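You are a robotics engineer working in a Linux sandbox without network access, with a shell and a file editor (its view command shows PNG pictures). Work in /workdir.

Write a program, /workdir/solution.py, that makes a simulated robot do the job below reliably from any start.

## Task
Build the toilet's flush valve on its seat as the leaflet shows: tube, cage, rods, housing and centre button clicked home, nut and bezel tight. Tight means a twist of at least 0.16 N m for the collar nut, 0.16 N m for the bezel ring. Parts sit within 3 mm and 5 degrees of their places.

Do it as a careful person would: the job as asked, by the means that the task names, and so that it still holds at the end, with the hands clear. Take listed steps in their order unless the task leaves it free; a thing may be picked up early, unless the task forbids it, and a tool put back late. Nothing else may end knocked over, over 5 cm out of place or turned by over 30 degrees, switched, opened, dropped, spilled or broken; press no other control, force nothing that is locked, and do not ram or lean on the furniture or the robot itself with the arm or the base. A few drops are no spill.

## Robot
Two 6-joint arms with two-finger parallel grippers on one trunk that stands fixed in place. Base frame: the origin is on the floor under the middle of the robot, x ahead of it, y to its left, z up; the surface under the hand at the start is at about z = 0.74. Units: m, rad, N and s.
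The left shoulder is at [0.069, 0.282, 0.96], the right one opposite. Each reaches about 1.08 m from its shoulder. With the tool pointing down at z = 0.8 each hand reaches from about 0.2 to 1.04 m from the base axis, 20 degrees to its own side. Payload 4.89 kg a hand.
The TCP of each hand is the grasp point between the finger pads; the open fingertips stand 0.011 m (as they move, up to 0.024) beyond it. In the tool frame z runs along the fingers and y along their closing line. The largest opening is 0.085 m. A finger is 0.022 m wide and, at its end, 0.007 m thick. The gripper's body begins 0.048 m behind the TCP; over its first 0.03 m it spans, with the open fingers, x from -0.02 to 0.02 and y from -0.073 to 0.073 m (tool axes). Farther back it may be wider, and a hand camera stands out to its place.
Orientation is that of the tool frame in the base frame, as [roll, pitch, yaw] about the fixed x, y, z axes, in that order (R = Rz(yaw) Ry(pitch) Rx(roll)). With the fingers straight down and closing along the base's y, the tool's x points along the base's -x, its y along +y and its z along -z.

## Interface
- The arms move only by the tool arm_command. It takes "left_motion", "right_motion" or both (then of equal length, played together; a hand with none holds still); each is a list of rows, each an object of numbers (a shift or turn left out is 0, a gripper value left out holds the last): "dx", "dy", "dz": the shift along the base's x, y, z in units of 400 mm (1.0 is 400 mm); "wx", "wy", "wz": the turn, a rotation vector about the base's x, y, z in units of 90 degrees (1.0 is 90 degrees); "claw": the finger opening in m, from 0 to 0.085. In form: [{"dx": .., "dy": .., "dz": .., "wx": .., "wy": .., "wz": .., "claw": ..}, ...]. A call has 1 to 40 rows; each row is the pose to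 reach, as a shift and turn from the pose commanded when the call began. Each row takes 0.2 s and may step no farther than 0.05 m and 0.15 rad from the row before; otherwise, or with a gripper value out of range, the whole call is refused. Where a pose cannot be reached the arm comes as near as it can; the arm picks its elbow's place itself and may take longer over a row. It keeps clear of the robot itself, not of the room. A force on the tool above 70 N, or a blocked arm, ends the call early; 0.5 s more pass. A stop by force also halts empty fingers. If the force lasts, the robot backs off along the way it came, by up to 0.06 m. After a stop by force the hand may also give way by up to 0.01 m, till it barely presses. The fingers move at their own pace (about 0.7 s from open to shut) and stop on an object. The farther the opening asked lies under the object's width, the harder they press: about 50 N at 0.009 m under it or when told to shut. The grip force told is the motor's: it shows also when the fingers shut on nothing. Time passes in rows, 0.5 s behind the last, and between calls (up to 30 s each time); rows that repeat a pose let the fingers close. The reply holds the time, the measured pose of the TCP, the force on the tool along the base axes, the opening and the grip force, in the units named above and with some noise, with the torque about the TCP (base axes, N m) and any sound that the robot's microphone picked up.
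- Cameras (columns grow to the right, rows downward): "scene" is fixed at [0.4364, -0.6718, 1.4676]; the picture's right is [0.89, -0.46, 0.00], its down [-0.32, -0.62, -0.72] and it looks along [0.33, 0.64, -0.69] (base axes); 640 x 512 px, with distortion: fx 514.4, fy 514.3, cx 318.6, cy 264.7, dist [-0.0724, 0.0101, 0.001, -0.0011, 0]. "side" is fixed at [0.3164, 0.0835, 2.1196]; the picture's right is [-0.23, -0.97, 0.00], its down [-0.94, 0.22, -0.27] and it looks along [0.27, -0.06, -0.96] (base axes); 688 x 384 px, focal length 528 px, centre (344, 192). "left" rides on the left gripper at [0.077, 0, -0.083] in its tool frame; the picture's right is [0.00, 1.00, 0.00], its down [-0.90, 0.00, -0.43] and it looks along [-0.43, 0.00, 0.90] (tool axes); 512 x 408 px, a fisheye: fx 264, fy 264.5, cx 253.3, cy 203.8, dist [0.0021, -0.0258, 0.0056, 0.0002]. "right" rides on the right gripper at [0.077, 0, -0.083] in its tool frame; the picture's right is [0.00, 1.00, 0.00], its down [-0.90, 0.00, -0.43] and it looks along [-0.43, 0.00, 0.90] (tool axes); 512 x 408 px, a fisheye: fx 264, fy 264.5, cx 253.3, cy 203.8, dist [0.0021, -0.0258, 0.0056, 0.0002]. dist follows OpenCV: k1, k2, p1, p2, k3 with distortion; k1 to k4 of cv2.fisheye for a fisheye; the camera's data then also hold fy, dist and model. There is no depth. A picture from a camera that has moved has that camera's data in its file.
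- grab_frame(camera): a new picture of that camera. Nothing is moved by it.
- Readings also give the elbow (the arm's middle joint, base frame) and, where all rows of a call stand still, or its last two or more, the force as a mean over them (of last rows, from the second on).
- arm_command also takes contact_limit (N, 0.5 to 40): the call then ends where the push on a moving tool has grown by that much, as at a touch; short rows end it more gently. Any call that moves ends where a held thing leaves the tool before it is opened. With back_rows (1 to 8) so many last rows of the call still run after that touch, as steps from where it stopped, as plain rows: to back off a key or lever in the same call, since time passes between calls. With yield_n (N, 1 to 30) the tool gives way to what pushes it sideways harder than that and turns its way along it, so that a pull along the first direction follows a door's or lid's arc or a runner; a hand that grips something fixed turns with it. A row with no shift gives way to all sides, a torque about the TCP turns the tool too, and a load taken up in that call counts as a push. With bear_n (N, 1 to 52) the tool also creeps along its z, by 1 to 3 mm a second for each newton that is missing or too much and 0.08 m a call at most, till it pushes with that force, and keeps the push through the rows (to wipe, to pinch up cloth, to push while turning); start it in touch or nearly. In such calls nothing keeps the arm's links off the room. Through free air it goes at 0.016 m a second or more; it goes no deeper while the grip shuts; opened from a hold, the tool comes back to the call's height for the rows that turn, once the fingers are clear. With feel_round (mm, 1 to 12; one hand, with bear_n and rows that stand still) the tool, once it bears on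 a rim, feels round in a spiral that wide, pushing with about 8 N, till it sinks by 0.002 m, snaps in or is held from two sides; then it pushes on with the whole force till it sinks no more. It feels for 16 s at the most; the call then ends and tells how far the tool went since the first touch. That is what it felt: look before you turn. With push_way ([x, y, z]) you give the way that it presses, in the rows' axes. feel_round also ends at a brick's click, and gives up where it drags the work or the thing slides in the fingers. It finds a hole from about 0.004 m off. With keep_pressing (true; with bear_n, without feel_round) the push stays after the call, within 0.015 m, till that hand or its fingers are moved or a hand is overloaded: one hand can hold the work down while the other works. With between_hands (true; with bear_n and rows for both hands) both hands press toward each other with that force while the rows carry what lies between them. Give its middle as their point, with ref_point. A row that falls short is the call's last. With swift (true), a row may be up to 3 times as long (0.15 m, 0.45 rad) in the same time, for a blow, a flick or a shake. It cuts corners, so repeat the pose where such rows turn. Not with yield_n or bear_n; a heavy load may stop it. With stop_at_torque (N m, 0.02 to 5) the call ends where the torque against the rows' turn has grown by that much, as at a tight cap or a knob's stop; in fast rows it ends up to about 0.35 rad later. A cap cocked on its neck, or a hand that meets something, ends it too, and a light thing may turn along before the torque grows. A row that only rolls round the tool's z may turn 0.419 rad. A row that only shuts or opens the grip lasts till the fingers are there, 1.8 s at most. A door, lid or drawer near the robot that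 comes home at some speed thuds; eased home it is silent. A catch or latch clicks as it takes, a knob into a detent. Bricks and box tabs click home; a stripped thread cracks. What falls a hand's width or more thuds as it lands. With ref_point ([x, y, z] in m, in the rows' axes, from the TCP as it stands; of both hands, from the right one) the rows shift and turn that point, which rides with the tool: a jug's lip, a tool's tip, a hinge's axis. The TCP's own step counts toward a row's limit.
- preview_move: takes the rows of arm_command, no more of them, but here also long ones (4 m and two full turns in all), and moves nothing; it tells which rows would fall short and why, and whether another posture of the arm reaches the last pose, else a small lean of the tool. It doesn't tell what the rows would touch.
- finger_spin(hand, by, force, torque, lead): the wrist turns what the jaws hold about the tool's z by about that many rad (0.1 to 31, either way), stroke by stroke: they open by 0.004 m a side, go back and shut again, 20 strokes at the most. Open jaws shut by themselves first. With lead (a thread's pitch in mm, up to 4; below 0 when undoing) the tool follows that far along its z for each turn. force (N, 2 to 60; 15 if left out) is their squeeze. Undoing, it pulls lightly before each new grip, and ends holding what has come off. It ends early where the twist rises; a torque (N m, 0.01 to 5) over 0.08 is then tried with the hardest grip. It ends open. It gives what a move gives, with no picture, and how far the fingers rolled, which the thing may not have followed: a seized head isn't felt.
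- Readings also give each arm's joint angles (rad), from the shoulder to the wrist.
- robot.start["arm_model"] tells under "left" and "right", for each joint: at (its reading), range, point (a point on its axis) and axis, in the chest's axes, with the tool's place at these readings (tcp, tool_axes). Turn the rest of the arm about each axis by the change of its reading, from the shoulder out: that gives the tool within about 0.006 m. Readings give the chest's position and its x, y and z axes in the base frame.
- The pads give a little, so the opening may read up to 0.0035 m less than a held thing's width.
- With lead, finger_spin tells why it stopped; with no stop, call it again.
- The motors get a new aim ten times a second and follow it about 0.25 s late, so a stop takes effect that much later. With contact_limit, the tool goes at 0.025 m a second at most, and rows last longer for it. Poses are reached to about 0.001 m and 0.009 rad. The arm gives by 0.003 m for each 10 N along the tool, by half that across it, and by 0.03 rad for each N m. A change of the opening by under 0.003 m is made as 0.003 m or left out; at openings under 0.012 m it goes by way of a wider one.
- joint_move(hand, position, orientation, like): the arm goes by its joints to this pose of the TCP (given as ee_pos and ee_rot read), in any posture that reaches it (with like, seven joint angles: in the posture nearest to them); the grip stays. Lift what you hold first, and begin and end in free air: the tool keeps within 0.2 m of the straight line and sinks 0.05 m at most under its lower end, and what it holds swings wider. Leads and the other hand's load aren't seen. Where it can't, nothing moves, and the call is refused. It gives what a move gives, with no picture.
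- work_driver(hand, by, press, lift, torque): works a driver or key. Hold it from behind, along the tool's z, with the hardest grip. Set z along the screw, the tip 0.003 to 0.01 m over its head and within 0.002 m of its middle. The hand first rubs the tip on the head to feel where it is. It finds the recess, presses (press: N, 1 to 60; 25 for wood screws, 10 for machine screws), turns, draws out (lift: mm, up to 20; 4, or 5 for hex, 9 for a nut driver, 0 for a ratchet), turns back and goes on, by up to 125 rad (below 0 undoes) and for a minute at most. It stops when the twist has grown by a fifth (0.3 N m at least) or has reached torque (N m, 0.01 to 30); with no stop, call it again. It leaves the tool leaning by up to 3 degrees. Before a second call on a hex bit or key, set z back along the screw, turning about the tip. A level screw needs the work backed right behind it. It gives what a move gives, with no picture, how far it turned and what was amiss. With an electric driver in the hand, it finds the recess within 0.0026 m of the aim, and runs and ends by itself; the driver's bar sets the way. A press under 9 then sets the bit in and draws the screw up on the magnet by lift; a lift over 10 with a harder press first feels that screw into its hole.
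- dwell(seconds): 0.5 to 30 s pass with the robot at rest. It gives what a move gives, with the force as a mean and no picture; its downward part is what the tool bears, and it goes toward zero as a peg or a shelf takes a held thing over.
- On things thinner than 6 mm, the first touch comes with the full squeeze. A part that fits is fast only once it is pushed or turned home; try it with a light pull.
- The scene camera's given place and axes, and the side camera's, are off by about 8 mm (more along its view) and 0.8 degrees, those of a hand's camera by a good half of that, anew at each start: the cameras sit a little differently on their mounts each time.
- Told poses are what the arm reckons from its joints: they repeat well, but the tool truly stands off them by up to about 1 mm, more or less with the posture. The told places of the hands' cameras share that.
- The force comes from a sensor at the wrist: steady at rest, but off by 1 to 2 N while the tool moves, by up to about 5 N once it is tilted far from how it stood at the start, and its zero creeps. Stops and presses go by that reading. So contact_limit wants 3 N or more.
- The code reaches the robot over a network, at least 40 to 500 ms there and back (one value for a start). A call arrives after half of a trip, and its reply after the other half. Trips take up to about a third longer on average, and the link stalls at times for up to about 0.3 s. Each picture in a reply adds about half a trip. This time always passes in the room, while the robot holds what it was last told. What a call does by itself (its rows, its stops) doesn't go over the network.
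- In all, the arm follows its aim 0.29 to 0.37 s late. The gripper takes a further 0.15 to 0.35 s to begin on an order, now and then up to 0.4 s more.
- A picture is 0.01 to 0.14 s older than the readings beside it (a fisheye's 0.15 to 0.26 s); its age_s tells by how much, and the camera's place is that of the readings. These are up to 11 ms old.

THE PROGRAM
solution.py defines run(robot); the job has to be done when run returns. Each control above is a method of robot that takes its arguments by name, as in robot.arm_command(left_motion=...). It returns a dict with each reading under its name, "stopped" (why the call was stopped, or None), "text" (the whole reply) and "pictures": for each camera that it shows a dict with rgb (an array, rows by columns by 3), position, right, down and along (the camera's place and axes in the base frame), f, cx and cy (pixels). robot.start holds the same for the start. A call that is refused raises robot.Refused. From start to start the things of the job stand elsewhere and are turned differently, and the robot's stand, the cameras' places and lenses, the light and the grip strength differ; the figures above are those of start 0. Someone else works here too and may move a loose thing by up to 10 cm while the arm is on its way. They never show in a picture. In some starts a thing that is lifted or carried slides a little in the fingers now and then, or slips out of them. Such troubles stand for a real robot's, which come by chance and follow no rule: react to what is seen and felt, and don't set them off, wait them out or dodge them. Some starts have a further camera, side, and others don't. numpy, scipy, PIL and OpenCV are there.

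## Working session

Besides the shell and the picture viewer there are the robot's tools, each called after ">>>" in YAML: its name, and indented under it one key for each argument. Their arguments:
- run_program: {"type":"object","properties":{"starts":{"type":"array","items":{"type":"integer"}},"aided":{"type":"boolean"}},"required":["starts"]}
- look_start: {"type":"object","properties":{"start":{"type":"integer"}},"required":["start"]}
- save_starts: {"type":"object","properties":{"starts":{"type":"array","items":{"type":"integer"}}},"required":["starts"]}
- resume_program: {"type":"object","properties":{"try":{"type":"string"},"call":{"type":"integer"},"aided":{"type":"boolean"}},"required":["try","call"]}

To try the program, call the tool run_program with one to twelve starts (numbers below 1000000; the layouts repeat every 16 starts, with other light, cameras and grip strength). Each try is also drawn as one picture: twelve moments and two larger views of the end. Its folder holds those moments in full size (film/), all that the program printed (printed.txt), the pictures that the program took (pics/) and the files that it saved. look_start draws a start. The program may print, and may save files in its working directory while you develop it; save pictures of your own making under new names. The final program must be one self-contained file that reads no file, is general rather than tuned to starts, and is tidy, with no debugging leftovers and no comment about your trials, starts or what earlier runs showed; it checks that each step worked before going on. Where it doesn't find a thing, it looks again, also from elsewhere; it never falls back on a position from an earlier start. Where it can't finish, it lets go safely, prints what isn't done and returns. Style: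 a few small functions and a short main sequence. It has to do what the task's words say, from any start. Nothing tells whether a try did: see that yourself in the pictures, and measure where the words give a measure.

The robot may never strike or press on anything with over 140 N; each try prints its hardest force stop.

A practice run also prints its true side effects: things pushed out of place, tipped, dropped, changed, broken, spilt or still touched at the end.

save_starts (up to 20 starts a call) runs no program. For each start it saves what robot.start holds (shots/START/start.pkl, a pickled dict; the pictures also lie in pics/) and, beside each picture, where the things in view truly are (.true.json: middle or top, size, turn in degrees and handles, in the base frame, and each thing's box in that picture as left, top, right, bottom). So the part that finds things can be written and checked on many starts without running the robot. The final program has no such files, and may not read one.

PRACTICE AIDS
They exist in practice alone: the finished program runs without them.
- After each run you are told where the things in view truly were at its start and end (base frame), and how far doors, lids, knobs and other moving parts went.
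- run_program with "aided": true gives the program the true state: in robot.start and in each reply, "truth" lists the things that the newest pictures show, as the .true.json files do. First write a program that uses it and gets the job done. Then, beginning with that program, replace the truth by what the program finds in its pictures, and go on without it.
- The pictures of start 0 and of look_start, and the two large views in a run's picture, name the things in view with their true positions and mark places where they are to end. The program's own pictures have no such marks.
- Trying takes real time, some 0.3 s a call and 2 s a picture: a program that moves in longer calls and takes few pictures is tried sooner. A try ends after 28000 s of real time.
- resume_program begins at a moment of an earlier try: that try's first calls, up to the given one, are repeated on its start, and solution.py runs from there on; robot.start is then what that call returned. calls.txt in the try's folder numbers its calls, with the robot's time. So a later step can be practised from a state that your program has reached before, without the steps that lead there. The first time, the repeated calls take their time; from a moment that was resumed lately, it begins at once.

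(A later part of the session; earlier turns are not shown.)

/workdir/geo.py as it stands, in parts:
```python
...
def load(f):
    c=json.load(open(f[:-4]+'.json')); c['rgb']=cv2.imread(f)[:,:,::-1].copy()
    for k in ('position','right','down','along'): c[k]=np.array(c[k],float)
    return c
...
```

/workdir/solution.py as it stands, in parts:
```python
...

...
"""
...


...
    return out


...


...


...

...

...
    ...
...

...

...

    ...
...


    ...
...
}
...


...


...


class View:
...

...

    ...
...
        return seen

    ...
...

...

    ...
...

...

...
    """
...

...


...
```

View /workdir/tmp/a.png

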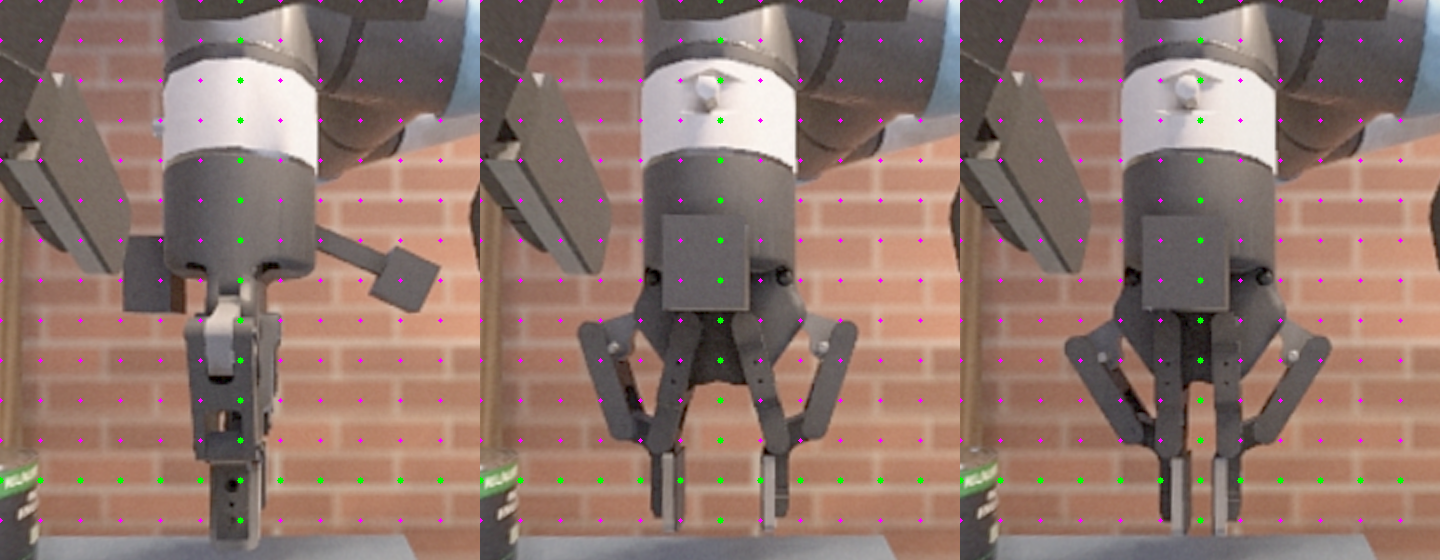

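```bash
cd /workdir
mkdir -p src; python3 - <<'EOF'
import pickle,numpy as np
from scipy.spatial.transform import Rotation as Rot
o=[]
for i in range(16):
    s=pickle.load(open(f'/workdir/shots/{i}/start.pkl','rb'))
    for h in('left','right'):
        c=s['pictures'][h];R=Rot.from_euler('xyz',s[h+'_ee_rot']).as_matrix()
        o.append(np.r_[R.T@(c['position']-s[h+'_ee_pos'])*1e3,R.T@c['along']])
print(np.round(np.median(o,0),4),np.round(np.std(o,0),4))
for i in (0,5,9):
    m=pickle.load(open(f'/workdir/shots/{i}/start.pkl','rb'))
    print(m['arm_model']['left']['point'][0],m['arm_model']['right']['point'][0],m['chest position'])
EOF
cat > src/00_geom.py <<'EOF'
"""Builds the toilet's flush valve on its seat, in the order of the leaflet.

Lengths are in mm, angles in rad, forces in N; poses are 4 x 4 matrices in the base frame.
Things are found by fitting their outlines to the pictures of the two hand cameras.
"""
import itertools
from dataclasses import dataclass
from functools import cached_property, lru_cache

import cv2
import numpy as np
from numpy.linalg import inv, norm
from scipy.spatial.transform import Rotation

TABLE = 740.0


class Failed(Exception):
    """A step could not be done."""


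# ---------------------------------------------------------------- poses

def twist(v):
    """Pose (or stack of poses) from a shift and a rotation vector."""
    v = np.asarray(v, float)
    out = np.zeros(v.shape[:-1] + (4, 4))
    out[..., :3, :3] = Rotation.from_rotvec(v[..., 3:]).as_matrix()
    out[..., :3, 3] = v[..., :3]
    out[..., 3, 3] = 1
    return out


def pose(x=0, y=0, z=0, yaw=0, pitch=0):
    return twist([x, y, z, 0, 0, yaw]) @ twist([0, 0, 0, 0, pitch, 0])


def tool_pose(x, y, z, yaw=0, lean=0):
    """Fingers down; at yaw 0 the camera is on the robot's side, and a lean above 0 brings it to the top."""
    return pose(x, y, z, yaw, np.pi + lean)


def raised(frame, height):
    return pose(z=height) @ frame


def apply(frame, points):
    return points @ np.swapaxes(frame[..., :3, :3], -1, -2) + frame[..., None, :3, 3]


def turn_vector(frame):
    return Rotation.from_matrix(frame[:3, :3]).as_rotvec()


def heading(vector):
    return np.arctan2(vector[1], vector[0])


def wrap(angle):
    return (angle + np.pi) % (2 * np.pi) - np.pi


def grid(*axes):
    return np.stack(np.meshgrid(*axes, indexing="ij"), -1).reshape(-1, len(axes))


# ---------------------------------------------------------------- shapes

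def circle(z, radius, x=0):
    angle = np.linspace(0, 2 * np.pi, int(np.clip(2.5 * radius, 20, 64)), endpoint=False)
    cos, sin = np.cos(angle), np.sin(angle)
    return np.c_[x + radius * cos, radius * sin, z + 0 * cos, -sin, cos, 0 * cos]


def segment(a, b):
    a, step = np.array(a, float), np.subtract(b, a)
    count = int(np.clip(norm(step) / 3, 2, 20))
    return np.c_[a + np.outer((np.arange(count) + 0.5) / count, step), np.tile(step / norm(step), (count, 1))]


def span(start, way, low, high):
    """The stretch of the rays start + t * way that lies between low and high, for one coordinate."""
    way = np.where(abs(way) < 1e-9, 1e-9, way)
    a, b = (low - start) / way, (high - start) / way
    return np.minimum(a, b), np.maximum(a, b)


@dataclass(frozen=True)
class Shape:
    """A solid, z up from its foot. Edges are rows of a point and its tangent."""
    rings: tuple = ()   # (z from, z to, inner radius, outer radius, x)
    boxes: tuple = ()   # (x from, x to, y from, y to, z from, z to)
    marks: tuple = ()   # circles on its faces: (z, radius, x)

    def __add__(self, other):
        return Shape(self.rings + other.rings, self.boxes + other.boxes, self.marks + other.marks)

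    def shifted(self, dx, dz):
        return Shape(tuple((a + dz, b + dz, inner, outer, x + dx) for a, b, inner, outer, x in self.rings),
                     tuple((a + dx, b + dx, c, d, e + dz, f + dz) for a, b, c, d, e, f in self.boxes),
                     tuple((z + dz, radius, x + dx) for z, radius, x in self.marks))

    @cached_property
    def height(self):
        return max([ring[1] for ring in self.rings] + [box[5] for box in self.boxes])

    @cached_property
    def creases(self):
        """The edges that stay in place whichever side they are seen from."""
        def solid(z, radius, x):
            return any(a < z < b and inner < radius < outer and at == x for a, b, inner, outer, at in self.rings)
        rims = {(z, r, ring[4]) for ring in self.rings for z in ring[:2] for r in ring[2:4] if r}
        edges = [circle(z, r, x) for z, r, x in sorted(rims)
                 if sum(solid(z + dz, r + dr, x) for dz in (-0.1, 0.1) for dr in (-0.1, 0.1)) % 2]
        edges += [circle(*mark) for mark in self.marks]
        for x0, x1, y0, y1, _, top in self.boxes:
            corners = [(x0, y0, top), (x1, y0, top), (x1, y1, top), (x0, y1, top)]
            edges += [segment(corners[i - 1], corners[i]) for i in range(4)]
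        return np.vstack(edges)

    def outline(self, eye):
        """The edges and the silhouettes that are seen from eye."""
        edges = [self.creases]
        for low, high, _, radius, x in self.rings:
            away = np.hypot(eye[0] - x, eye[1])
            if away > 1.2 * radius and high - low > 8:
                for angle in heading((eye[0] - x, eye[1])) + np.array([-1, 1]) * np.arccos(radius / away):
                    at = (x + radius * np.cos(angle), radius * np.sin(angle))
                    edges.append(segment((*at, low), (*at, high)))
        edges = np.vstack(edges)
        return edges[~self.hides(edges[:, :3], eye)]

    def hides(self, points, eye, skin=0.15):
        """Which of the points this solid, less its skin, hides from eye."""
        way = eye - points
        hidden = np.zeros(len(points), bool)
        for low, high, inner, outer, x in self.rings:
            enter, leave = np.clip(span(points[:, 2], way[:, 2], low + skin, high - skin), 0, 1)
            start, flat = points[:, :2] - (x, 0), way[:, :2]
            nearest = np.clip(-(start * flat).sum(1) / ((flat ** 2).sum(1) + 1e-9), enter, leave)
            least, *ends = (norm(start + t[:, None] * flat, axis=1) for t in (nearest, enter, leave))
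            hidden |= (enter < leave) & (least < outer - skin) & (np.maximum(*ends) > (inner and inner + skin))
        for box in self.boxes:
            enter, leave = np.clip(span(points, way, np.add(box[::2], skin), np.subtract(box[1::2], skin)), 0, 1)
            hidden |= enter.max(1) < leave.min(1)
        return hidden

    @cached_property
    def hull(self):
        """Points on its outside, for testing clearance."""
        points = [circle(z, outer, x)[::3, :3] for low, high, _, outer, x in self.rings
                  for z in np.linspace(low, high, 2 + int((high - low) / 25))]
        points += [grid(*(np.linspace(a, b, 2 + int((b - a) / 14)) for a, b in zip(box[::2], box[1::2])))
                   for box in self.boxes]
        return np.vstack(points)


def turned(*rings, marks=()):
    return Shape(rings=tuple((*ring, 0) for ring in rings), marks=marks)


SEAT = turned((34, 37, 0, 46), (37, 43, 24, 43.3), (43, 49, 24, 36.5)) + Shape(
    boxes=((-85, 85, -62, 62, 22, 34),), marks=((34, 8, 66.4), (34, 8, -66.4)))
HOLDER = Shape(boxes=((-65, 65, -28, 28, 0, 22),))
ROD = turned((0, 69, 0, 5.9), (69, 82.6, 0, 4))
ROD_X = 37
SHAPES = {
    "seat": SEAT,
    "holder": HOLDER,
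    "seal disc": turned((0, 6, 0, 23), (6, 10, 0, 32), (10, 24, 14.3, 18.1)),
    "overflow tube": turned((0, 168, 11.4, 13.8), marks=((158.2, 13.8, 0), (163, 13.8, 0))),
    "ring float": turned((0, 30, 14.7, 27.9)),
    "valve cage": turned((0, 68, 37, 40.6), (68, 71, 14.6, 40.6), (71, 92, 14.6, 20.5)) + Shape(
        rings=((68, 84, 6.3, 9.5, ROD_X), (68, 84, 6.3, 9.5, -ROD_X))),
    "first rod": ROD,
    "second rod": ROD,
    "slider weight": turned((0, 22, 6.3, 14.3)),
    "stop collar": turned((0, 16, 6.3, 10.9)),
    "small float": turned((0, 32, 6.3, 14.3)),
    "top bridge": Shape(boxes=((-50, 50, -21, 21, 0, 10),), marks=((10, 14.8, 0), (10, 4.8, ROD_X), (10, 4.8, -ROD_X))),
    "collar nut": turned((0, 12, 14.1, 20.1)),
    "button housing": turned((0, 12.3, 14, 17.5), (12.3, 16.5, 0, 25.5), (16.5, 32, 22.3, 25.5)),
    "ring button": turned((0, 15.7, 10.4, 21.8), (15.7, 28, 10.4, 19.3)),
    "centre button": turned((0, 38, 0, 10)),
    "bezel ring": turned((0, 10, 25.5, 28.4), (10, 13, 19.9, 28.4)),
}

CAMERA = twist([77.1, 0, -83, 0, -0.4459, 0]) @ pose(yaw=np.pi / 2)


def fingertip(gap):
    """How far the fingertips stand beyond the TCP."""
    return np.interp(gap, (0, 20, 40, 60, 70, 85), (24.1, 24.2, 22.6, 18.8, 16.2, 11.1))


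@lru_cache(maxsize=None)
def gripper(gap):
    """The hand in its tool frame, at an opening in whole mm."""
    pad, tip = gap / 2, fingertip(gap)
    finger = ((-11, 11, pad, pad + 7, tip - 8, tip), (-11, 11, pad, pad + 14, tip - 38, tip - 8),
              (-20, 20, pad, pad + 30, tip - 52, tip - 35))
    return Shape(rings=((-200, -100, 0, 39, 0), (-300, -200, 0, 58, 0)),
                 boxes=finger + tuple((a, b, -d, -c, e, f) for a, b, c, d, e, f in finger) + (
                     (-20, 20, -73, 73, -100, -48), (-59, -33, -19, 19, -122, -84), (66, 101, -14, 14, -118, -84)))

EOF
cat > src/10_vision.py <<'EOF'

# ---------------------------------------------------------------- pictures

def edge_field(image):
    """Per pixel: the edge's strength, from 0 to 1, at twice the angle of its normal."""
    image = cv2.GaussianBlur(image, (0, 0), 0.7)
    dx, dy = (cv2.Sobel(image, -1, i, 1 - i) / 8 for i in (1, 0))
    xx, yy, xy = (dx * dx).sum(2), (dy * dy).sum(2), (dx * dy).sum(2)
    grain = np.median((xx + yy)[::4, ::4][image[::4, ::4].sum(2) > 0])
    return (xx - yy + 2j * xy) / (xx + yy + 5 * grain + 4)


class View:
    """One picture of a hand's fisheye camera."""

    def __init__(self, hand, picture):
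        self.hand, self.lens = hand, picture
        self.rgb = picture["rgb"].astype(np.float32)
        self.smooth = cv2.GaussianBlur(self.rgb, (0, 0), 0.6)
        self.told = twist(np.r_[1000 * np.array(picture["position"]), 0, 0, 0])
        self.told[:3, :3] = Rotation.from_matrix(np.array([picture[k] for k in ("right", "down", "along")]).T).as_matrix()
        self.tool = self.told @ inv(CAMERA)
        self.fingers = gripper(round(hand.gap))

    @property
    def camera(self):
        return self.told @ self.hand.mount

    @cached_property
    def field(self):
        return edge_field(self.rgb)

    def pixels(self, points, camera=None):
        x, y, z = np.moveaxis(apply(inv(self.camera if camera is None else camera), points), -1, 0)
        off = np.hypot(x, y) + 1e-9
        angle = np.arctan2(off, z)
        scale = angle * np.polyval([*self.lens["dist"][::-1], 1], np.minimum(angle, 1.4) ** 2) / off
        return np.stack([self.lens["cx"] + self.lens["f"] * scale * x, self.lens["cy"] + self.lens["fy"] * scale * y], -1)

    def framed(self, pixels):
        off = pixels - (self.lens["cx"], self.lens["cy"])
        return (abs(off) < np.array(self.rgb.shape[1::-1]) / 2 - 8).all(-1) & (norm(off, axis=-1) < 262)

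    def sees(self, points, others=()):
        """Which points are in the picture, hidden neither by the hand nor by the others: (shape, pose) pairs."""
        seen = self.framed(self.pixels(points))
        for shape, frame, skin in [(self.fingers, self.tool, -1)] + [(*other, 0.15) for other in others]:
            local = apply(inv(frame), np.vstack([points, self.camera[:3, 3] + 15 * self.camera[:3, 2]]))
            seen &= ~shape.hides(local[:-1], local[-1], skin)
        return seen

    def outline(self, shape, frame, others=()):
        edges = shape.outline((inv(frame) @ self.camera)[:3, 3])
        return edges[self.sees(apply(frame, edges[:, :3]), others)]

    def trace(self, edges, frames):
        """Pixels and unit normals of the edges of a thing at one pose or a stack of poses."""
        at = self.pixels(apply(frames, edges[:, :3]))
        along = self.pixels(apply(frames, edges[:, :3] + 0.1 * edges[:, 3:])) - at
        return at, along[..., ::-1] * (1, -1) / (norm(along, axis=-1, keepdims=True) + 1e-9)

    def match(self, edges, frames):
        """How well the edges lie on edges of the picture, at each pose: 1 at best, about 0 by chance."""
        at, normal = self.trace(edges, frames)
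        column, row = np.moveaxis(np.rint(at).astype(int).clip(0, np.array(self.rgb.shape[1::-1]) - 1), -1, 0)
        return (self.field[row, column] * (normal @ (1, -1j)) ** 2).real.mean(-1)

    def sample(self, pixels):
        pixels = pixels.astype(np.float32)
        return cv2.remap(self.smooth, pixels[..., 0], pixels[..., 1], cv2.INTER_CUBIC)

    def nearest_edges(self, at, normal, reach):
        """Along each normal, the offset of the best edge within reach pixels, and a weight for it."""
        steps = np.arange(-reach - 1, reach + 1.01, 0.25)
        line = at[:, None] + steps[:, None] * normal[:, None]
        profile = sum(self.sample(line + side * normal[:, None, ::-1] * (1, -1)) for side in (-1, 0, 1)) / 3
        slope, steps = norm(profile[:, 6:] - profile[:, :-6], axis=2), steps[3:-3]
        before, here, after = slope[:, :-2], slope[:, 1:-1], slope[:, 2:]
        peaks = here * (here >= before) * (here >= after) * np.exp(-(steps[1:-1] / reach) ** 2)
        best = np.arange(len(at)), peaks.argmax(1)
        bend = np.minimum(before[best] - 2 * here[best] + after[best], -1e-3)
        offset = steps[1:-1][best[1]] + np.clip((before[best] - after[best]) / bend, -1, 1) / 8
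        return offset, peaks[best] ** 2 / (peaks[best] ** 2 + 12 ** 2)

    def colour(self, points):
        return np.median(self.sample(self.pixels(points)[None])[0], axis=0)


def refine(views, shape, start, slack, pivot=None, others=(), mount_slack=(0,) * 6, reaches=(3, 2, 1.5, 1.5)):
    """Fits a pose, and at will the camera's mount, to the nearest edges.

    slack is how far the pose is likely to be off along and about the axes of pivot.
    """
    pivot = start if pivot is None else pivot
    scale, x = np.r_[slack, mount_slack], np.zeros(12)
    free = np.flatnonzero(scale)
    hand = views[0].hand
    mount, inner = hand.mount, inv(pivot) @ start

    def placed(x):
        return pivot @ twist(x[:6] * scale[:6]) @ inner

    def pixels(view, edges, x):
        return view.pixels(apply(placed(x), edges[:, :3]), view.camera @ inv(hand.mount) @ mount @ twist(x[6:] * scale[6:]))

    for reach in reaches:
        slopes, offsets, weights = [np.zeros((0, len(free)))], [[]], [[]]
        for view in views:
            edges = view.outline(shape, placed(x), others)
            if len(edges):
                at, normal = view.trace(edges, placed(x))
                offset, weight = view.nearest_edges(at, normal, reach)
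                slopes.append(np.array([((pixels(view, edges, x + 0.01 * np.eye(12)[i]) - at) * normal).sum(1) / 0.01
                                        for i in free]).T)
                offsets.append(offset)
                weights.append(weight)
        slopes, offsets, weights = (np.concatenate(v) for v in (slopes, offsets, weights))
        step = np.zeros(len(free))
        for _ in range(6):
            trust = weights / (1 + ((offsets - slopes @ step) / (reach / 3)) ** 2)
            step = np.linalg.solve(slopes.T * trust @ slopes + np.eye(len(free)), slopes.T @ (trust * offsets) - x[free])
        x[free] += step
        hand.mount = mount @ twist(x[6:] * scale[6:])
    return placed(x)


def quality(view, shape, frame, others=()):
    edges = view.outline(shape, frame, others)
    return view.match(edges, frame) if len(edges) > 15 else 0.0


def search(view, shape, start, ranges, pivot=None, others=()):
    """The best pose on a grid; ranges holds (half width, step) for axes 0 to 5 of pivot."""
    pivot = start if pivot is None else pivot
    edges = view.outline(shape, start, others)
    if len(edges) < 15:
        return start
    axes = [np.arange(-round(half / step), round(half / step) + 1) * step
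            for half, step in (ranges.get(axis, (0, 1)) for axis in range(6))]
    frames = pivot @ twist(grid(*axes)) @ inv(pivot) @ start
    edges = edges[::1 + len(edges) // 200]
    scores = np.concatenate([view.match(edges, frames[i:i + 1000]) for i in range(0, len(frames), 1000)])
    return frames[scores.argmax()]

EOF
cat > src/20_hand.py <<'EOF'

# ---------------------------------------------------------------- arms

def blend(a, b, shares, long_way=False):
    """Tool poses on the way from a to b; the long way turns the other way round the upright."""
    (yaw, lean), (yaw_b, lean_b) = ((heading(f[:, 1]) - np.pi / 2, 0) for f in (a, b))
    swing = wrap(yaw_b - yaw)
    swing -= long_way * np.copysign(2 * np.pi, swing)
    rest = turn_vector(pose(yaw=-swing) @ b @ inv(a))
    shares = np.asarray(shares)[:, None]
    frames = twist(shares * (0, 0, 0, 0, 0, swing)) @ twist(shares * np.r_[0, 0, 0, rest]) @ a
    frames[:, :3, 3] = a[:3, 3] + shares * (b - a)[:3, 3]
    return frames


class Hand:
    def __init__(self, robot, side):
        self.robot, self.side = robot, side
        self.sign = 1 if side == "left" else -1
        self.base = 1000 * np.add(robot.start["chest position"], robot.start["arm_model"][side]["point"][0])
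        self.mount = np.eye(4)
        self.read(robot.start)
        self.aim = self.pose

    def read(self, reply):
        self.reply = reply
        self.pose = twist(np.r_[1000 * np.array(reply[self.side + "_ee_pos"]),
                                Rotation.from_euler("xyz", reply[self.side + "_ee_rot"]).as_rotvec()])
        self.force = np.array(reply[self.side + "_force"])
        self.gap = 1000 * reply[self.side + "_finger_gap"]

    def send(self, frames, gap=None, **options):
        """Runs the tool through the poses; tells whether it got to the last."""
        for first in range(0, len(frames), 40):
            rows = []
            for frame in frames[first:first + 40]:
                shift, turn = (frame - self.aim)[:3, 3] / 400, turn_vector(frame @ inv(self.aim)) / (np.pi / 2)
                rows.append(dict(zip(("dx", "dy", "dz", "wx", "wy", "wz"), map(float, (*shift, *turn)))))
                if gap is not None:
                    rows[-1]["claw"] = float(np.clip(gap, 0, 85)) / 1000
            self.read(self.robot.arm_command(**{self.side + "_motion": rows}, **options))
            if self.reply["stopped"] or "bear_n" in options:
                self.aim = self.pose
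                return not self.reply["stopped"]
            self.aim = frame
        return True

    def line(self, start, goal, step, long_way=False):
        """Rows from start to goal that speed up and slow down gently, step mm long at the most."""
        middle = blend(start, goal, [0, 0.01], long_way)
        angle = 100 * norm(turn_vector(middle[1] @ inv(middle[0])))
        count = int(1.5 * max(norm((goal - start)[:3, 3]) / step, angle / 0.14)) + 2
        share = np.arange(1, count + 1) / count
        return list(blend(start, goal, share ** 2 * (3 - 2 * share), long_way))

    def move(self, goal, gap=None, step=45, **options):
        return self.send(self.line(self.aim, goal, step) + [goal], gap, **options)

    def look(self):
        return View(self, self.robot.grab_frame(camera=self.side)["pictures"][self.side])

EOF
cat > tmp/survey_main.py <<'EOF'
import pickle
def run(robot):
    hands = [Hand(robot, s) for s in ('left', 'right')]
    log = []
    for h in hands:
        h.move(tool_pose(450, h.sign*480, 1080))
    for h in hands:
        for x, y in ((460,420),(630,420),(790,420),(790,140),(630,140),(460,140)):
            h.move(tool_pose(x, h.sign*y, 1000))
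            log.append((h.side, h.gap, h.look().lens))
        h.move(tool_pose(450, h.sign*480, 1080))
    pickle.dump(log, open('overview.pkl','wb'))
EOF
cat src/00_geom.py src/10_vision.py src/20_hand.py tmp/survey_main.py > solution.py; python3 -c "
import solution as s, numpy as np
print(np.round(s.CAMERA,4)); print(np.round(s.tool_pose(0,0,0,0,0.5),2))"
```

```text
[ 7.70000e+01 -8.33000e-02 -8.28999e+01 -4.30300e-01 -2.00000e-04
  9.02700e-01] [5.694e-01 2.721e-01 6.755e-01 1.000e-03 1.000e-03 5.000e-04]
[0.06, 0.42, 0.0] [0.06, -0.42, 0.0] [0.0, 0.0, 0.96]
[0.06, 0.42, 0.0] [0.06, -0.42, 0.0] [0.0001, -0.0001, 0.9599]
[0.06, 0.42, 0.0] [0.06, -0.42, 0.0] [0.0, 0.0, 0.9601]
[[  0.      -0.9022  -0.4313  77.1   ]
 [  1.       0.       0.       0.    ]
 [  0.      -0.4313   0.9022 -83.    ]
 [  0.       0.       0.       1.    ]]
[[-0.88  0.   -0.48  0.  ]
 [ 0.    1.    0.    0.  ]
 [ 0.48  0.   -0.88  0.  ]
 [ 0.    0.    0.    1.  ]]
```

```bash
cd /workdir; python3 - <<'EOF'
import re
p='src/00_geom.py'; s=open(p).read()
s=s.replace("CAMERA = twist([77.1, 0, -83, 0, -0.4459, 0]) @ pose(yaw=np.pi / 2)","""CAMERA = twist([77, 0, -83, 0, -0.4451, 0]) @ pose(yaw=np.pi / 2)
WRIST = Shape(rings=((-200, -100, 0, 39, 0), (-300, -200, 0, 58, 0)),
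              boxes=((-59, -33, -19, 19, -122, -84), (66, 101, -14, 14, -118, -84)))""")
i=s.index("    return Shape(rings=((-200")
s=s[:i]+"""    other = tuple((a, b, -d, -c, e, f) for a, b, c, d, e, f in finger)
    return Shape(boxes=finger + other + ((-20, 20, -73, 73, -100, -48),))

"""
s=s.replace('"""The hand in its tool frame, at an opening in whole mm."""','"""Fingers and palm in the tool frame, at an opening in whole mm."""')
open(p,'w').write(s)
p='src/10_vision.py'; s=open(p).read()
s=s.replace("self.camera[:3, 3] + 15 * self.camera[:3, 2]]","self.camera[:3, 3]]")
open(p,'w').write(s)
EOF
cat src/00_geom.py src/10_vision.py src/20_hand.py tmp/survey_main.py > solution.py
```

```text
(no output)
```

>>> run_program:
  starts: [0,1,2,3,4,5,6,7]

```text
start 0: the program ran to its end; ended at 44 s after 28 calls; force stops 0; side effects: none; picture: runs/006_start0/film.png
truly, at the start (base frame, m): seal disc middle [0.607, 0.266, 0.752], turned -152.0 degrees; ring float middle [0.705, 0.381, 0.755], turned -63.0 degrees; stop collar middle [0.716, 0.216, 0.748], turned -1.0 degrees; small float middle [0.727, 0.297, 0.756], turned -145.0 degrees; slider weight middle [0.921, -0.013, 0.751], turned -13.0 degrees; top bridge middle [0.654, -0.363, 0.745], turned -90.0 degrees; ring button middle [0.699, -0.199, 0.754], turned -159.0 degrees; overflow tube middle [0.854, 0.23, 0.83], turned -118.0 degrees; valve cage middle [0.592, -0.041, 0.786], turned -168.0 degrees; guide rod middle [0.832, 0.188, 0.787], turned -118.0 degrees; guide rod middle [0.812, 0.151, 0.787], turned -118.0 degrees; collar nut middle [0.556, -0.288, 0.746], turned 149.0 degrees; button housing middle [0.906, -0.25, 0.756], turned 161.0 degrees; centre button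 middle [0.928, -0.168, 0.75], turned 60.0 degrees; bezel ring middle [0.849, -0.133, 0.747], turned 38.0 degrees
truly, at the end (base frame, m): seal disc middle [0.607, 0.266, 0.752], turned -152.0 degrees; ring float middle [0.705, 0.381, 0.755], turned -63.0 degrees; stop collar middle [0.716, 0.216, 0.748], turned -1.0 degrees; small float middle [0.727, 0.297, 0.756], turned -145.0 degrees; slider weight middle [0.921, -0.013, 0.751], turned -13.0 degrees; top bridge middle [0.654, -0.363, 0.745], turned -90.0 degrees; ring button middle [0.699, -0.199, 0.754], turned -159.0 degrees; overflow tube middle [0.854, 0.23, 0.83], turned -118.0 degrees; valve cage middle [0.592, -0.041, 0.786], turned -168.0 degrees; guide rod middle [0.832, 0.188, 0.787], turned -118.0 degrees; guide rod middle [0.812, 0.151, 0.787], turned -118.0 degrees; collar nut middle [0.556, -0.288, 0.746], turned 149.0 degrees; button housing middle [0.906, -0.25, 0.756], turned 161.0 degrees; centre button middle [0.928, -0.168, 0.75], turned 60.0 degrees; bezel ring middle [0.849, -0.133, 0.747], turned 38.0 degrees

start 1: the program ran to its end; ended at 49 s after 28 calls; force stops 0; side effects: none; picture: runs/006_start1/film.png
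truly, at the start (base frame, m): seal disc middle [0.469, 0.324, 0.752], turned 92.0 degrees; ring float middle [0.659, 0.191, 0.755], turned -168.0 degrees; stop collar middle [0.85, 0.345, 0.748], turned 127.0 degrees; small float middle [0.673, 0.292, 0.756], turned 114.0 degrees; slider weight middle [0.488, 0.445, 0.751], turned -157.0 degrees; top bridge middle [0.502, -0.018, 0.745], turned 137.0 degrees; ring button middle [0.422, -0.248, 0.754], turned 174.0 degrees; overflow tube middle [0.582, 0.476, 0.83], turned -74.0 degrees; valve cage middle [0.569, 0.296, 0.786], turned -89.0 degrees; guide rod middle [0.595, 0.43, 0.787], turned -74.0 degrees; guide rod middle [0.607, 0.39, 0.787], turned -74.0 degrees; collar nut middle [0.45, 0.206, 0.746], turned -108.0 degrees; button housing middle [0.663, 0.093, 0.756], turned 82.0 degrees; centre button middle [0.4, -0.041, 0.75], turned -23.0 degrees; bezel ring middle [0.571, -0.124, 0.747], turned -161.0 degrees; parts holder middle [0.593, 0.436, 0.751], turned -74.0 degrees
truly, at the end (base frame, m): seal disc middle [0.469, 0.324, 0.752], turned 92.0 degrees; ring float middle [0.659, 0.191, 0.755], turned -168.0 degrees; stop collar middle [0.85, 0.345, 0.748], turned 127.0 degrees; small float middle [0.673, 0.292, 0.756], turned 114.0 degrees; slider weight middle [0.488, 0.445, 0.751], turned -157.0 degrees; top bridge middle [0.502, -0.018, 0.745], turned 137.0 degrees; ring button middle [0.422, -0.248, 0.754], turned 174.0 degrees; overflow tube middle [0.582, 0.476, 0.83], turned -74.0 degrees; valve cage middle [0.569, 0.296, 0.786], turned -89.0 degrees; guide rod middle [0.595, 0.43, 0.787], turned -74.0 degrees; guide rod middle [0.607, 0.39, 0.787], turned -74.0 degrees; collar nut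 middle [0.45, 0.206, 0.746], turned -108.0 degrees; button housing middle [0.663, 0.093, 0.756], turned 82.0 degrees; centre button middle [0.4, -0.041, 0.75], turned -23.0 degrees; bezel ring middle [0.571, -0.124, 0.747], turned -161.0 degrees; parts holder middle [0.593, 0.436, 0.751], turned -74.0 degrees

start 2: the program ran to its end; ended at 51 s after 28 calls; force stops 0; side effects: none; picture: runs/006_start2/film.png
truly, at the start (base frame, m): seal disc middle [0.527, 0.156, 0.752], turned -96.0 degrees; ring float middle [0.504, 0.047, 0.755], turned 36.0 degrees; stop collar middle [0.531, 0.281, 0.748], turned 165.0 degrees; small float middle [0.748, 0.289, 0.756], turned -94.0 degrees; slider weight middle [0.461, 0.293, 0.751], turned 76.0 degrees; top bridge middle [0.481, -0.163, 0.745], turned 65.0 degrees; ring button middle [0.586, -0.221, 0.754], turned 97.0 degrees; overflow tube middle [0.629, 0.316, 0.83], turned -96.0 degrees; valve cage middle [0.529, 0.406, 0.786], turned 5.0 degrees; guide rod middle [0.624, 0.268, 0.787], turned -96.0 degrees; guide rod middle [0.62, 0.226, 0.787], turned -96.0 degrees; collar nut middle [0.692, -0.191, 0.746], turned 117.0 degrees; button housing middle [0.746, -0.341, 0.756], turned -17.0 degrees; centre button middle [0.723, -0.024, 0.75], turned -51.0 degrees; bezel ring middle [0.736, 0.091, 0.747], turned -86.0 degrees; parts holder middle [0.624, 0.274, 0.751], turned -96.0 degrees
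truly, at the end (base frame, m): seal disc middle [0.527, 0.156, 0.752], turned -96.0 degrees; ring float middle [0.504, 0.047, 0.755], turned 36.0 degrees; stop collar middle [0.531, 0.281, 0.748], turned 165.0 degrees; small float middle [0.748, 0.289, 0.756], turned -94.0 degrees; slider weight middle [0.461, 0.293, 0.751], turned 76.0 degrees; top bridge middle [0.481, -0.163, 0.745], turned 65.0 degrees; ring button middle [0.586, -0.221, 0.754], turned 97.0 degrees; overflow tube middle [0.629, 0.316, 0.83], turned -96.0 degrees; valve cage middle [0.529, 0.406, 0.786], turned 5.0 degrees; guide rod middle [0.624, 0.268, 0.787], turned -96.0 degrees; guide rod middle [0.62, 0.226, 0.787], turned -96.0 degrees; collar nut middle [0.692, -0.191, 0.746], turned 117.0 degrees; button housing middle [0.746, -0.341, 0.756], turned -17.0 degrees; centre button middle [0.723, -0.024, 0.75], turned -51.0 degrees; bezel ring middle [0.736, 0.091, 0.747], turned -86.0 degrees; parts holder middle [0.624, 0.274, 0.751], turned -96.0 degrees

start 3: the program ran to its end; ended at 55 s after 28 calls; force stops 0; side effects: none; picture: runs/006_start3/film.png
truly, at the start (base frame, m): seal disc middle [0.549, -0.04, 0.752], turned -158.0 degrees; ring float middle [0.718, 0.287, 0.755], turned -103.0 degrees; stop collar middle [0.551, 0.28, 0.748], turned -79.0 degrees; small float middle [0.504, 0.352, 0.756], turned -31.0 degrees; slider weight middle [0.799, 0.266, 0.751], turned -178.0 degrees; top bridge middle [0.735, -0.287, 0.745], turned -42.0 degrees; ring button middle [0.537, -0.191, 0.754], turned -44.0 degrees; overflow tube middle [0.786, 0.446, 0.83], turned -86.0 degrees; valve cage middle [0.54, 0.133, 0.786], turned 91.0 degrees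; guide rod middle [0.789, 0.398, 0.787], turned -86.0 degrees; guide rod middle [0.792, 0.356, 0.787], turned -86.0 degrees; collar nut middle [0.771, 0.001, 0.746], turned -144.0 degrees; button housing middle [0.824, 0.167, 0.756], turned -165.0 degrees; centre button middle [0.796, -0.067, 0.75], turned -161.0 degrees; bezel ring middle [0.643, -0.166, 0.747], turned -14.0 degrees; parts holder middle [0.789, 0.404, 0.751], turned -86.0 degrees
truly, at the end (base frame, m): seal disc middle [0.549, -0.04, 0.752], turned -158.0 degrees; ring float middle [0.718, 0.287, 0.755], turned -103.0 degrees; stop collar middle [0.551, 0.28, 0.748], turned -79.0 degrees; small float middle [0.504, 0.352, 0.756], turned -31.0 degrees; slider weight middle [0.799, 0.266, 0.751], turned -178.0 degrees; top bridge middle [0.735, -0.287, 0.745], turned -42.0 degrees; ring button middle [0.537, -0.191, 0.754], turned -44.0 degrees; overflow tube middle [0.786, 0.446, 0.83], turned -86.0 degrees; valve cage middle [0.54, 0.133, 0.786], turned 91.0 degrees; guide rod middle [0.789, 0.398, 0.787], turned -86.0 degrees; guide rod middle [0.792, 0.356, 0.787], turned -86.0 degrees; collar nut middle [0.771, 0.001, 0.746], turned -144.0 degrees; button housing middle [0.824, 0.167, 0.756], turned -165.0 degrees; centre button middle [0.796, -0.067, 0.75], turned -161.0 degrees; bezel ring middle [0.643, -0.166, 0.747], turned -14.0 degrees

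start 4: the program ran to its end; ended at 42 s after 28 calls; force stops 0; side effects: none; picture: runs/006_start4/film.png
truly, at the start (base frame, m): seal disc middle [0.787, 0.125, 0.752], turned 27.0 degrees; ring float middle [0.475, 0.111, 0.755], turned 146.0 degrees; stop collar middle [0.808, 0.391, 0.748], turned 38.0 degrees; small float middle [0.807, 0.271, 0.756], turned 175.0 degrees; slider weight middle [0.505, 0.372, 0.751], turned -139.0 degrees; top bridge middle [0.798, -0.066, 0.745], turned -175.0 degrees; ring button middle [0.483, -0.125, 0.754], turned -109.0 degrees; overflow tube middle [0.618, 0.386, 0.83], turned -61.0 degrees; valve cage middle [0.492, 0.238, 0.786], turned -2.0 degrees; guide rod middle [0.642, 0.344, 0.787], turned -61.0 degrees; guide rod middle [0.662, 0.308, 0.787], turned -61.0 degrees; collar nut middle [0.724, -0.311, 0.746], turned -117.0 degrees; button housing middle [0.556, -0.173, 0.756], turned 96.0 degrees; centre button middle [0.506, -0.041, 0.75], turned 79.0 degrees; bezel ring middle [0.723, -0.171, 0.747], turned 113.0 degrees; parts holder middle [0.639, 0.35, 0.751], turned -61.0 degrees
truly, at the end (base frame, m): seal disc middle [0.787, 0.125, 0.752], turned 27.0 degrees; ring float middle [0.475, 0.111, 0.755], turned 146.0 degrees; stop collar middle [0.808, 0.391, 0.748], turned 38.0 degrees; small float middle [0.807, 0.271, 0.756], turned 175.0 degrees; slider weight middle [0.505, 0.372, 0.751], turned -139.0 degrees; top bridge middle [0.798, -0.066, 0.745], turned -175.0 degrees; ring button middle [0.483, -0.125, 0.754], turned -109.0 degrees; overflow tube middle [0.618, 0.386, 0.83], turned -61.0 degrees; valve cage middle [0.492, 0.238, 0.786], turned -2.0 degrees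; guide rod middle [0.642, 0.344, 0.787], turned -61.0 degrees; guide rod middle [0.662, 0.308, 0.787], turned -61.0 degrees; collar nut middle [0.724, -0.311, 0.746], turned -117.0 degrees; button housing middle [0.556, -0.173, 0.756], turned 96.0 degrees; centre button middle [0.506, -0.041, 0.75], turned 79.0 degrees; bezel ring middle [0.723, -0.171, 0.747], turned 113.0 degrees; parts holder middle [0.639, 0.35, 0.751], turned -61.0 degrees

start 5: the program ran to its end; ended at 44 s after 28 calls; force stops 0; side effects: none; picture: runs/006_start5/film.png
truly, at the start (base frame, m): seal disc middle [0.46, 0.277, 0.752], turned -14.0 degrees; ring float middle [0.843, 0.241, 0.755], turned -4.0 degrees; stop collar middle [0.693, 0.356, 0.748], turned -153.0 degrees; small float middle [0.453, 0.116, 0.756], turned -83.0 degrees; slider weight middle [0.601, 0.344, 0.751], turned 103.0 degrees; top bridge middle [0.584, -0.265, 0.745], turned 133.0 degrees; ring button middle [0.489, -0.373, 0.754], turned 18.0 degrees; overflow tube middle [0.625, 0.26, 0.83], turned -89.0 degrees; valve cage middle [0.768, -0.041, 0.786], turned 118.0 degrees; guide rod middle [0.627, 0.212, 0.787], turned -89.0 degrees; guide rod middle [0.628, 0.17, 0.787], turned -89.0 degrees; collar nut middle [0.525, 0.098, 0.746], turned -23.0 degrees; button housing middle [0.644, -0.385, 0.756], turned 173.0 degrees; centre button middle [0.685, -0.171, 0.75], turned -141.0 degrees; bezel ring middle [0.491, -0.075, 0.747], turned 92.0 degrees; parts holder middle [0.626, 0.218, 0.751], turned -89.0 degrees
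truly, at the end (base frame, m): seal disc middle [0.46, 0.277, 0.752], turned -14.0 degrees; ring float middle [0.843, 0.241, 0.755], turned -4.0 degrees; stop collar middle [0.693, 0.356, 0.748], turned -153.0 degrees; small float middle [0.453, 0.116, 0.756], turned -83.0 degrees; slider weight middle [0.601, 0.344, 0.751], turned 103.0 degrees; top bridge middle [0.584, -0.265, 0.745], turned 133.0 degrees; ring button middle [0.489, -0.373, 0.754], turned 18.0 degrees; overflow tube middle [0.625, 0.26, 0.83], turned -89.0 degrees; valve cage middle [0.768, -0.041, 0.786], turned 118.0 degrees; guide rod middle [0.627, 0.212, 0.787], turned -89.0 degrees; guide rod middle [0.628, 0.17, 0.787], turned -89.0 degrees; collar nut middle [0.525, 0.098, 0.746], turned -23.0 degrees; button housing middle [0.644, -0.385, 0.756], turned 173.0 degrees; centre button middle [0.685, -0.171, 0.75], turned -141.0 degrees; bezel ring middle [0.491, -0.075, 0.747], turned 92.0 degrees

start 6: the program ran to its end; ended at 49 s after 28 calls; force stops 0; side effects: none; picture: runs/006_start6/film.png
truly, at the start (base frame, m): seal disc middle [0.91, 0.394, 0.752], turned -76.0 degrees; ring float middle [0.623, 0.269, 0.755], turned 120.0 degrees; stop collar middle [0.535, 0.415, 0.748], turned -53.0 degrees; small float middle [0.817, 0.193, 0.756], turned -114.0 degrees; slider weight middle [0.566, 0.536, 0.751], turned -124.0 degrees; top bridge middle [0.555, -0.097, 0.745], turned 81.0 degrees; ring button middle [0.543, 0.064, 0.754], turned 125.0 degrees; overflow tube middle [0.765, 0.384, 0.83], turned -70.0 degrees; valve cage middle [0.816, 0.084, 0.786], turned -13.0 degrees; guide rod middle [0.782, 0.339, 0.787], turned -70.0 degrees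; guide rod middle [0.796, 0.3, 0.787], turned -70.0 degrees; collar nut middle [0.587, -0.216, 0.746], turned 27.0 degrees; button housing middle [0.758, -0.028, 0.756], turned -87.0 degrees; centre button middle [0.816, -0.167, 0.75], turned -146.0 degrees; bezel ring middle [0.523, 0.155, 0.747], turned -73.0 degrees; parts holder middle [0.779, 0.345, 0.751], turned -70.0 degrees
truly, at the end (base frame, m): seal disc middle [0.91, 0.394, 0.752], turned -76.0 degrees; ring float middle [0.623, 0.269, 0.755], turned 120.0 degrees; stop collar middle [0.535, 0.415, 0.748], turned -53.0 degrees; small float middle [0.817, 0.193, 0.756], turned -114.0 degrees; slider weight middle [0.566, 0.536, 0.751], turned -124.0 degrees; top bridge middle [0.555, -0.097, 0.745], turned 81.0 degrees; ring button middle [0.543, 0.064, 0.754], turned 125.0 degrees; overflow tube middle [0.765, 0.384, 0.83], turned -70.0 degrees; valve cage middle [0.816, 0.084, 0.786], turned -13.0 degrees; guide rod middle [0.782, 0.339, 0.787], turned -70.0 degrees; guide rod middle [0.796, 0.3, 0.787], turned -70.0 degrees; collar nut middle [0.587, -0.216, 0.746], turned 27.0 degrees; button housing middle [0.758, -0.028, 0.756], turned -87.0 degrees; centre button middle [0.816, -0.167, 0.75], turned -146.0 degrees; bezel ring middle [0.523, 0.155, 0.747], turned -73.0 degrees

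start 7: the program ran to its end; ended at 47 s after 28 calls; force stops 0; side effects: none; picture: runs/006_start7/film.png
truly, at the start (base frame, m): seal disc middle [0.563, 0.062, 0.752], turned 159.0 degrees; ring float middle [0.649, 0.523, 0.755], turned 36.0 degrees; stop collar middle [0.808, 0.458, 0.748], turned -113.0 degrees; small float middle [0.694, 0.401, 0.756], turned 5.0 degrees; slider weight middle [0.643, 0.385, 0.751], turned 56.0 degrees; top bridge middle [0.774, -0.128, 0.745], turned -69.0 degrees; ring button middle [0.746, -0.329, 0.754], turned -110.0 degrees; overflow tube middle [0.786, 0.323, 0.83], turned -115.0 degrees; valve cage middle [0.603, 0.206, 0.786], turned 170.0 degrees; guide rod middle [0.766, 0.28, 0.787], turned -115.0 degrees; guide rod middle [0.748, 0.242, 0.787], turned -115.0 degrees; collar nut middle [0.877, 0.201, 0.746], turned -175.0 degrees; button housing middle [0.637, -0.242, 0.756], turned 177.0 degrees; centre button middle [0.887, 0.017, 0.75], turned -44.0 degrees; bezel ring middle [0.654, -0.127, 0.747], turned 174.0 degrees; parts holder middle [0.768, 0.285, 0.751], turned -115.0 degrees
truly, at the end (base frame, m): seal disc middle [0.563, 0.062, 0.752], turned 159.0 degrees; ring float middle [0.649, 0.523, 0.755], turned 36.0 degrees; stop collar middle [0.808, 0.458, 0.748], turned -113.0 degrees; small float middle [0.694, 0.401, 0.756], turned 5.0 degrees; slider weight middle [0.643, 0.385, 0.751], turned 56.0 degrees; top bridge middle [0.774, -0.128, 0.745], turned -69.0 degrees; ring button middle [0.746, -0.329, 0.754], turned -110.0 degrees; overflow tube middle [0.786, 0.323, 0.83], turned -115.0 degrees; valve cage middle [0.603, 0.206, 0.786], turned 170.0 degrees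; guide rod middle [0.766, 0.28, 0.787], turned -115.0 degrees; guide rod middle [0.748, 0.242, 0.787], turned -115.0 degrees; collar nut middle [0.877, 0.201, 0.746], turned -175.0 degrees; button housing middle [0.637, -0.242, 0.756], turned 177.0 degrees; centre button middle [0.887, 0.017, 0.75], turned -44.0 degrees; bezel ring middle [0.654, -0.127, 0.747], turned 174.0 degrees
```

```bash
ls /workdir/runs
```

```text
002_start10
003_start15
004_start15
005_start15
006_start0
006_start1
006_start2
006_start3
006_start4
006_start5
006_start6
006_start7
```

```bash
cd /workdir
ls src
```

```text
00_geom.py
10_vision.py
20_hand.py
```

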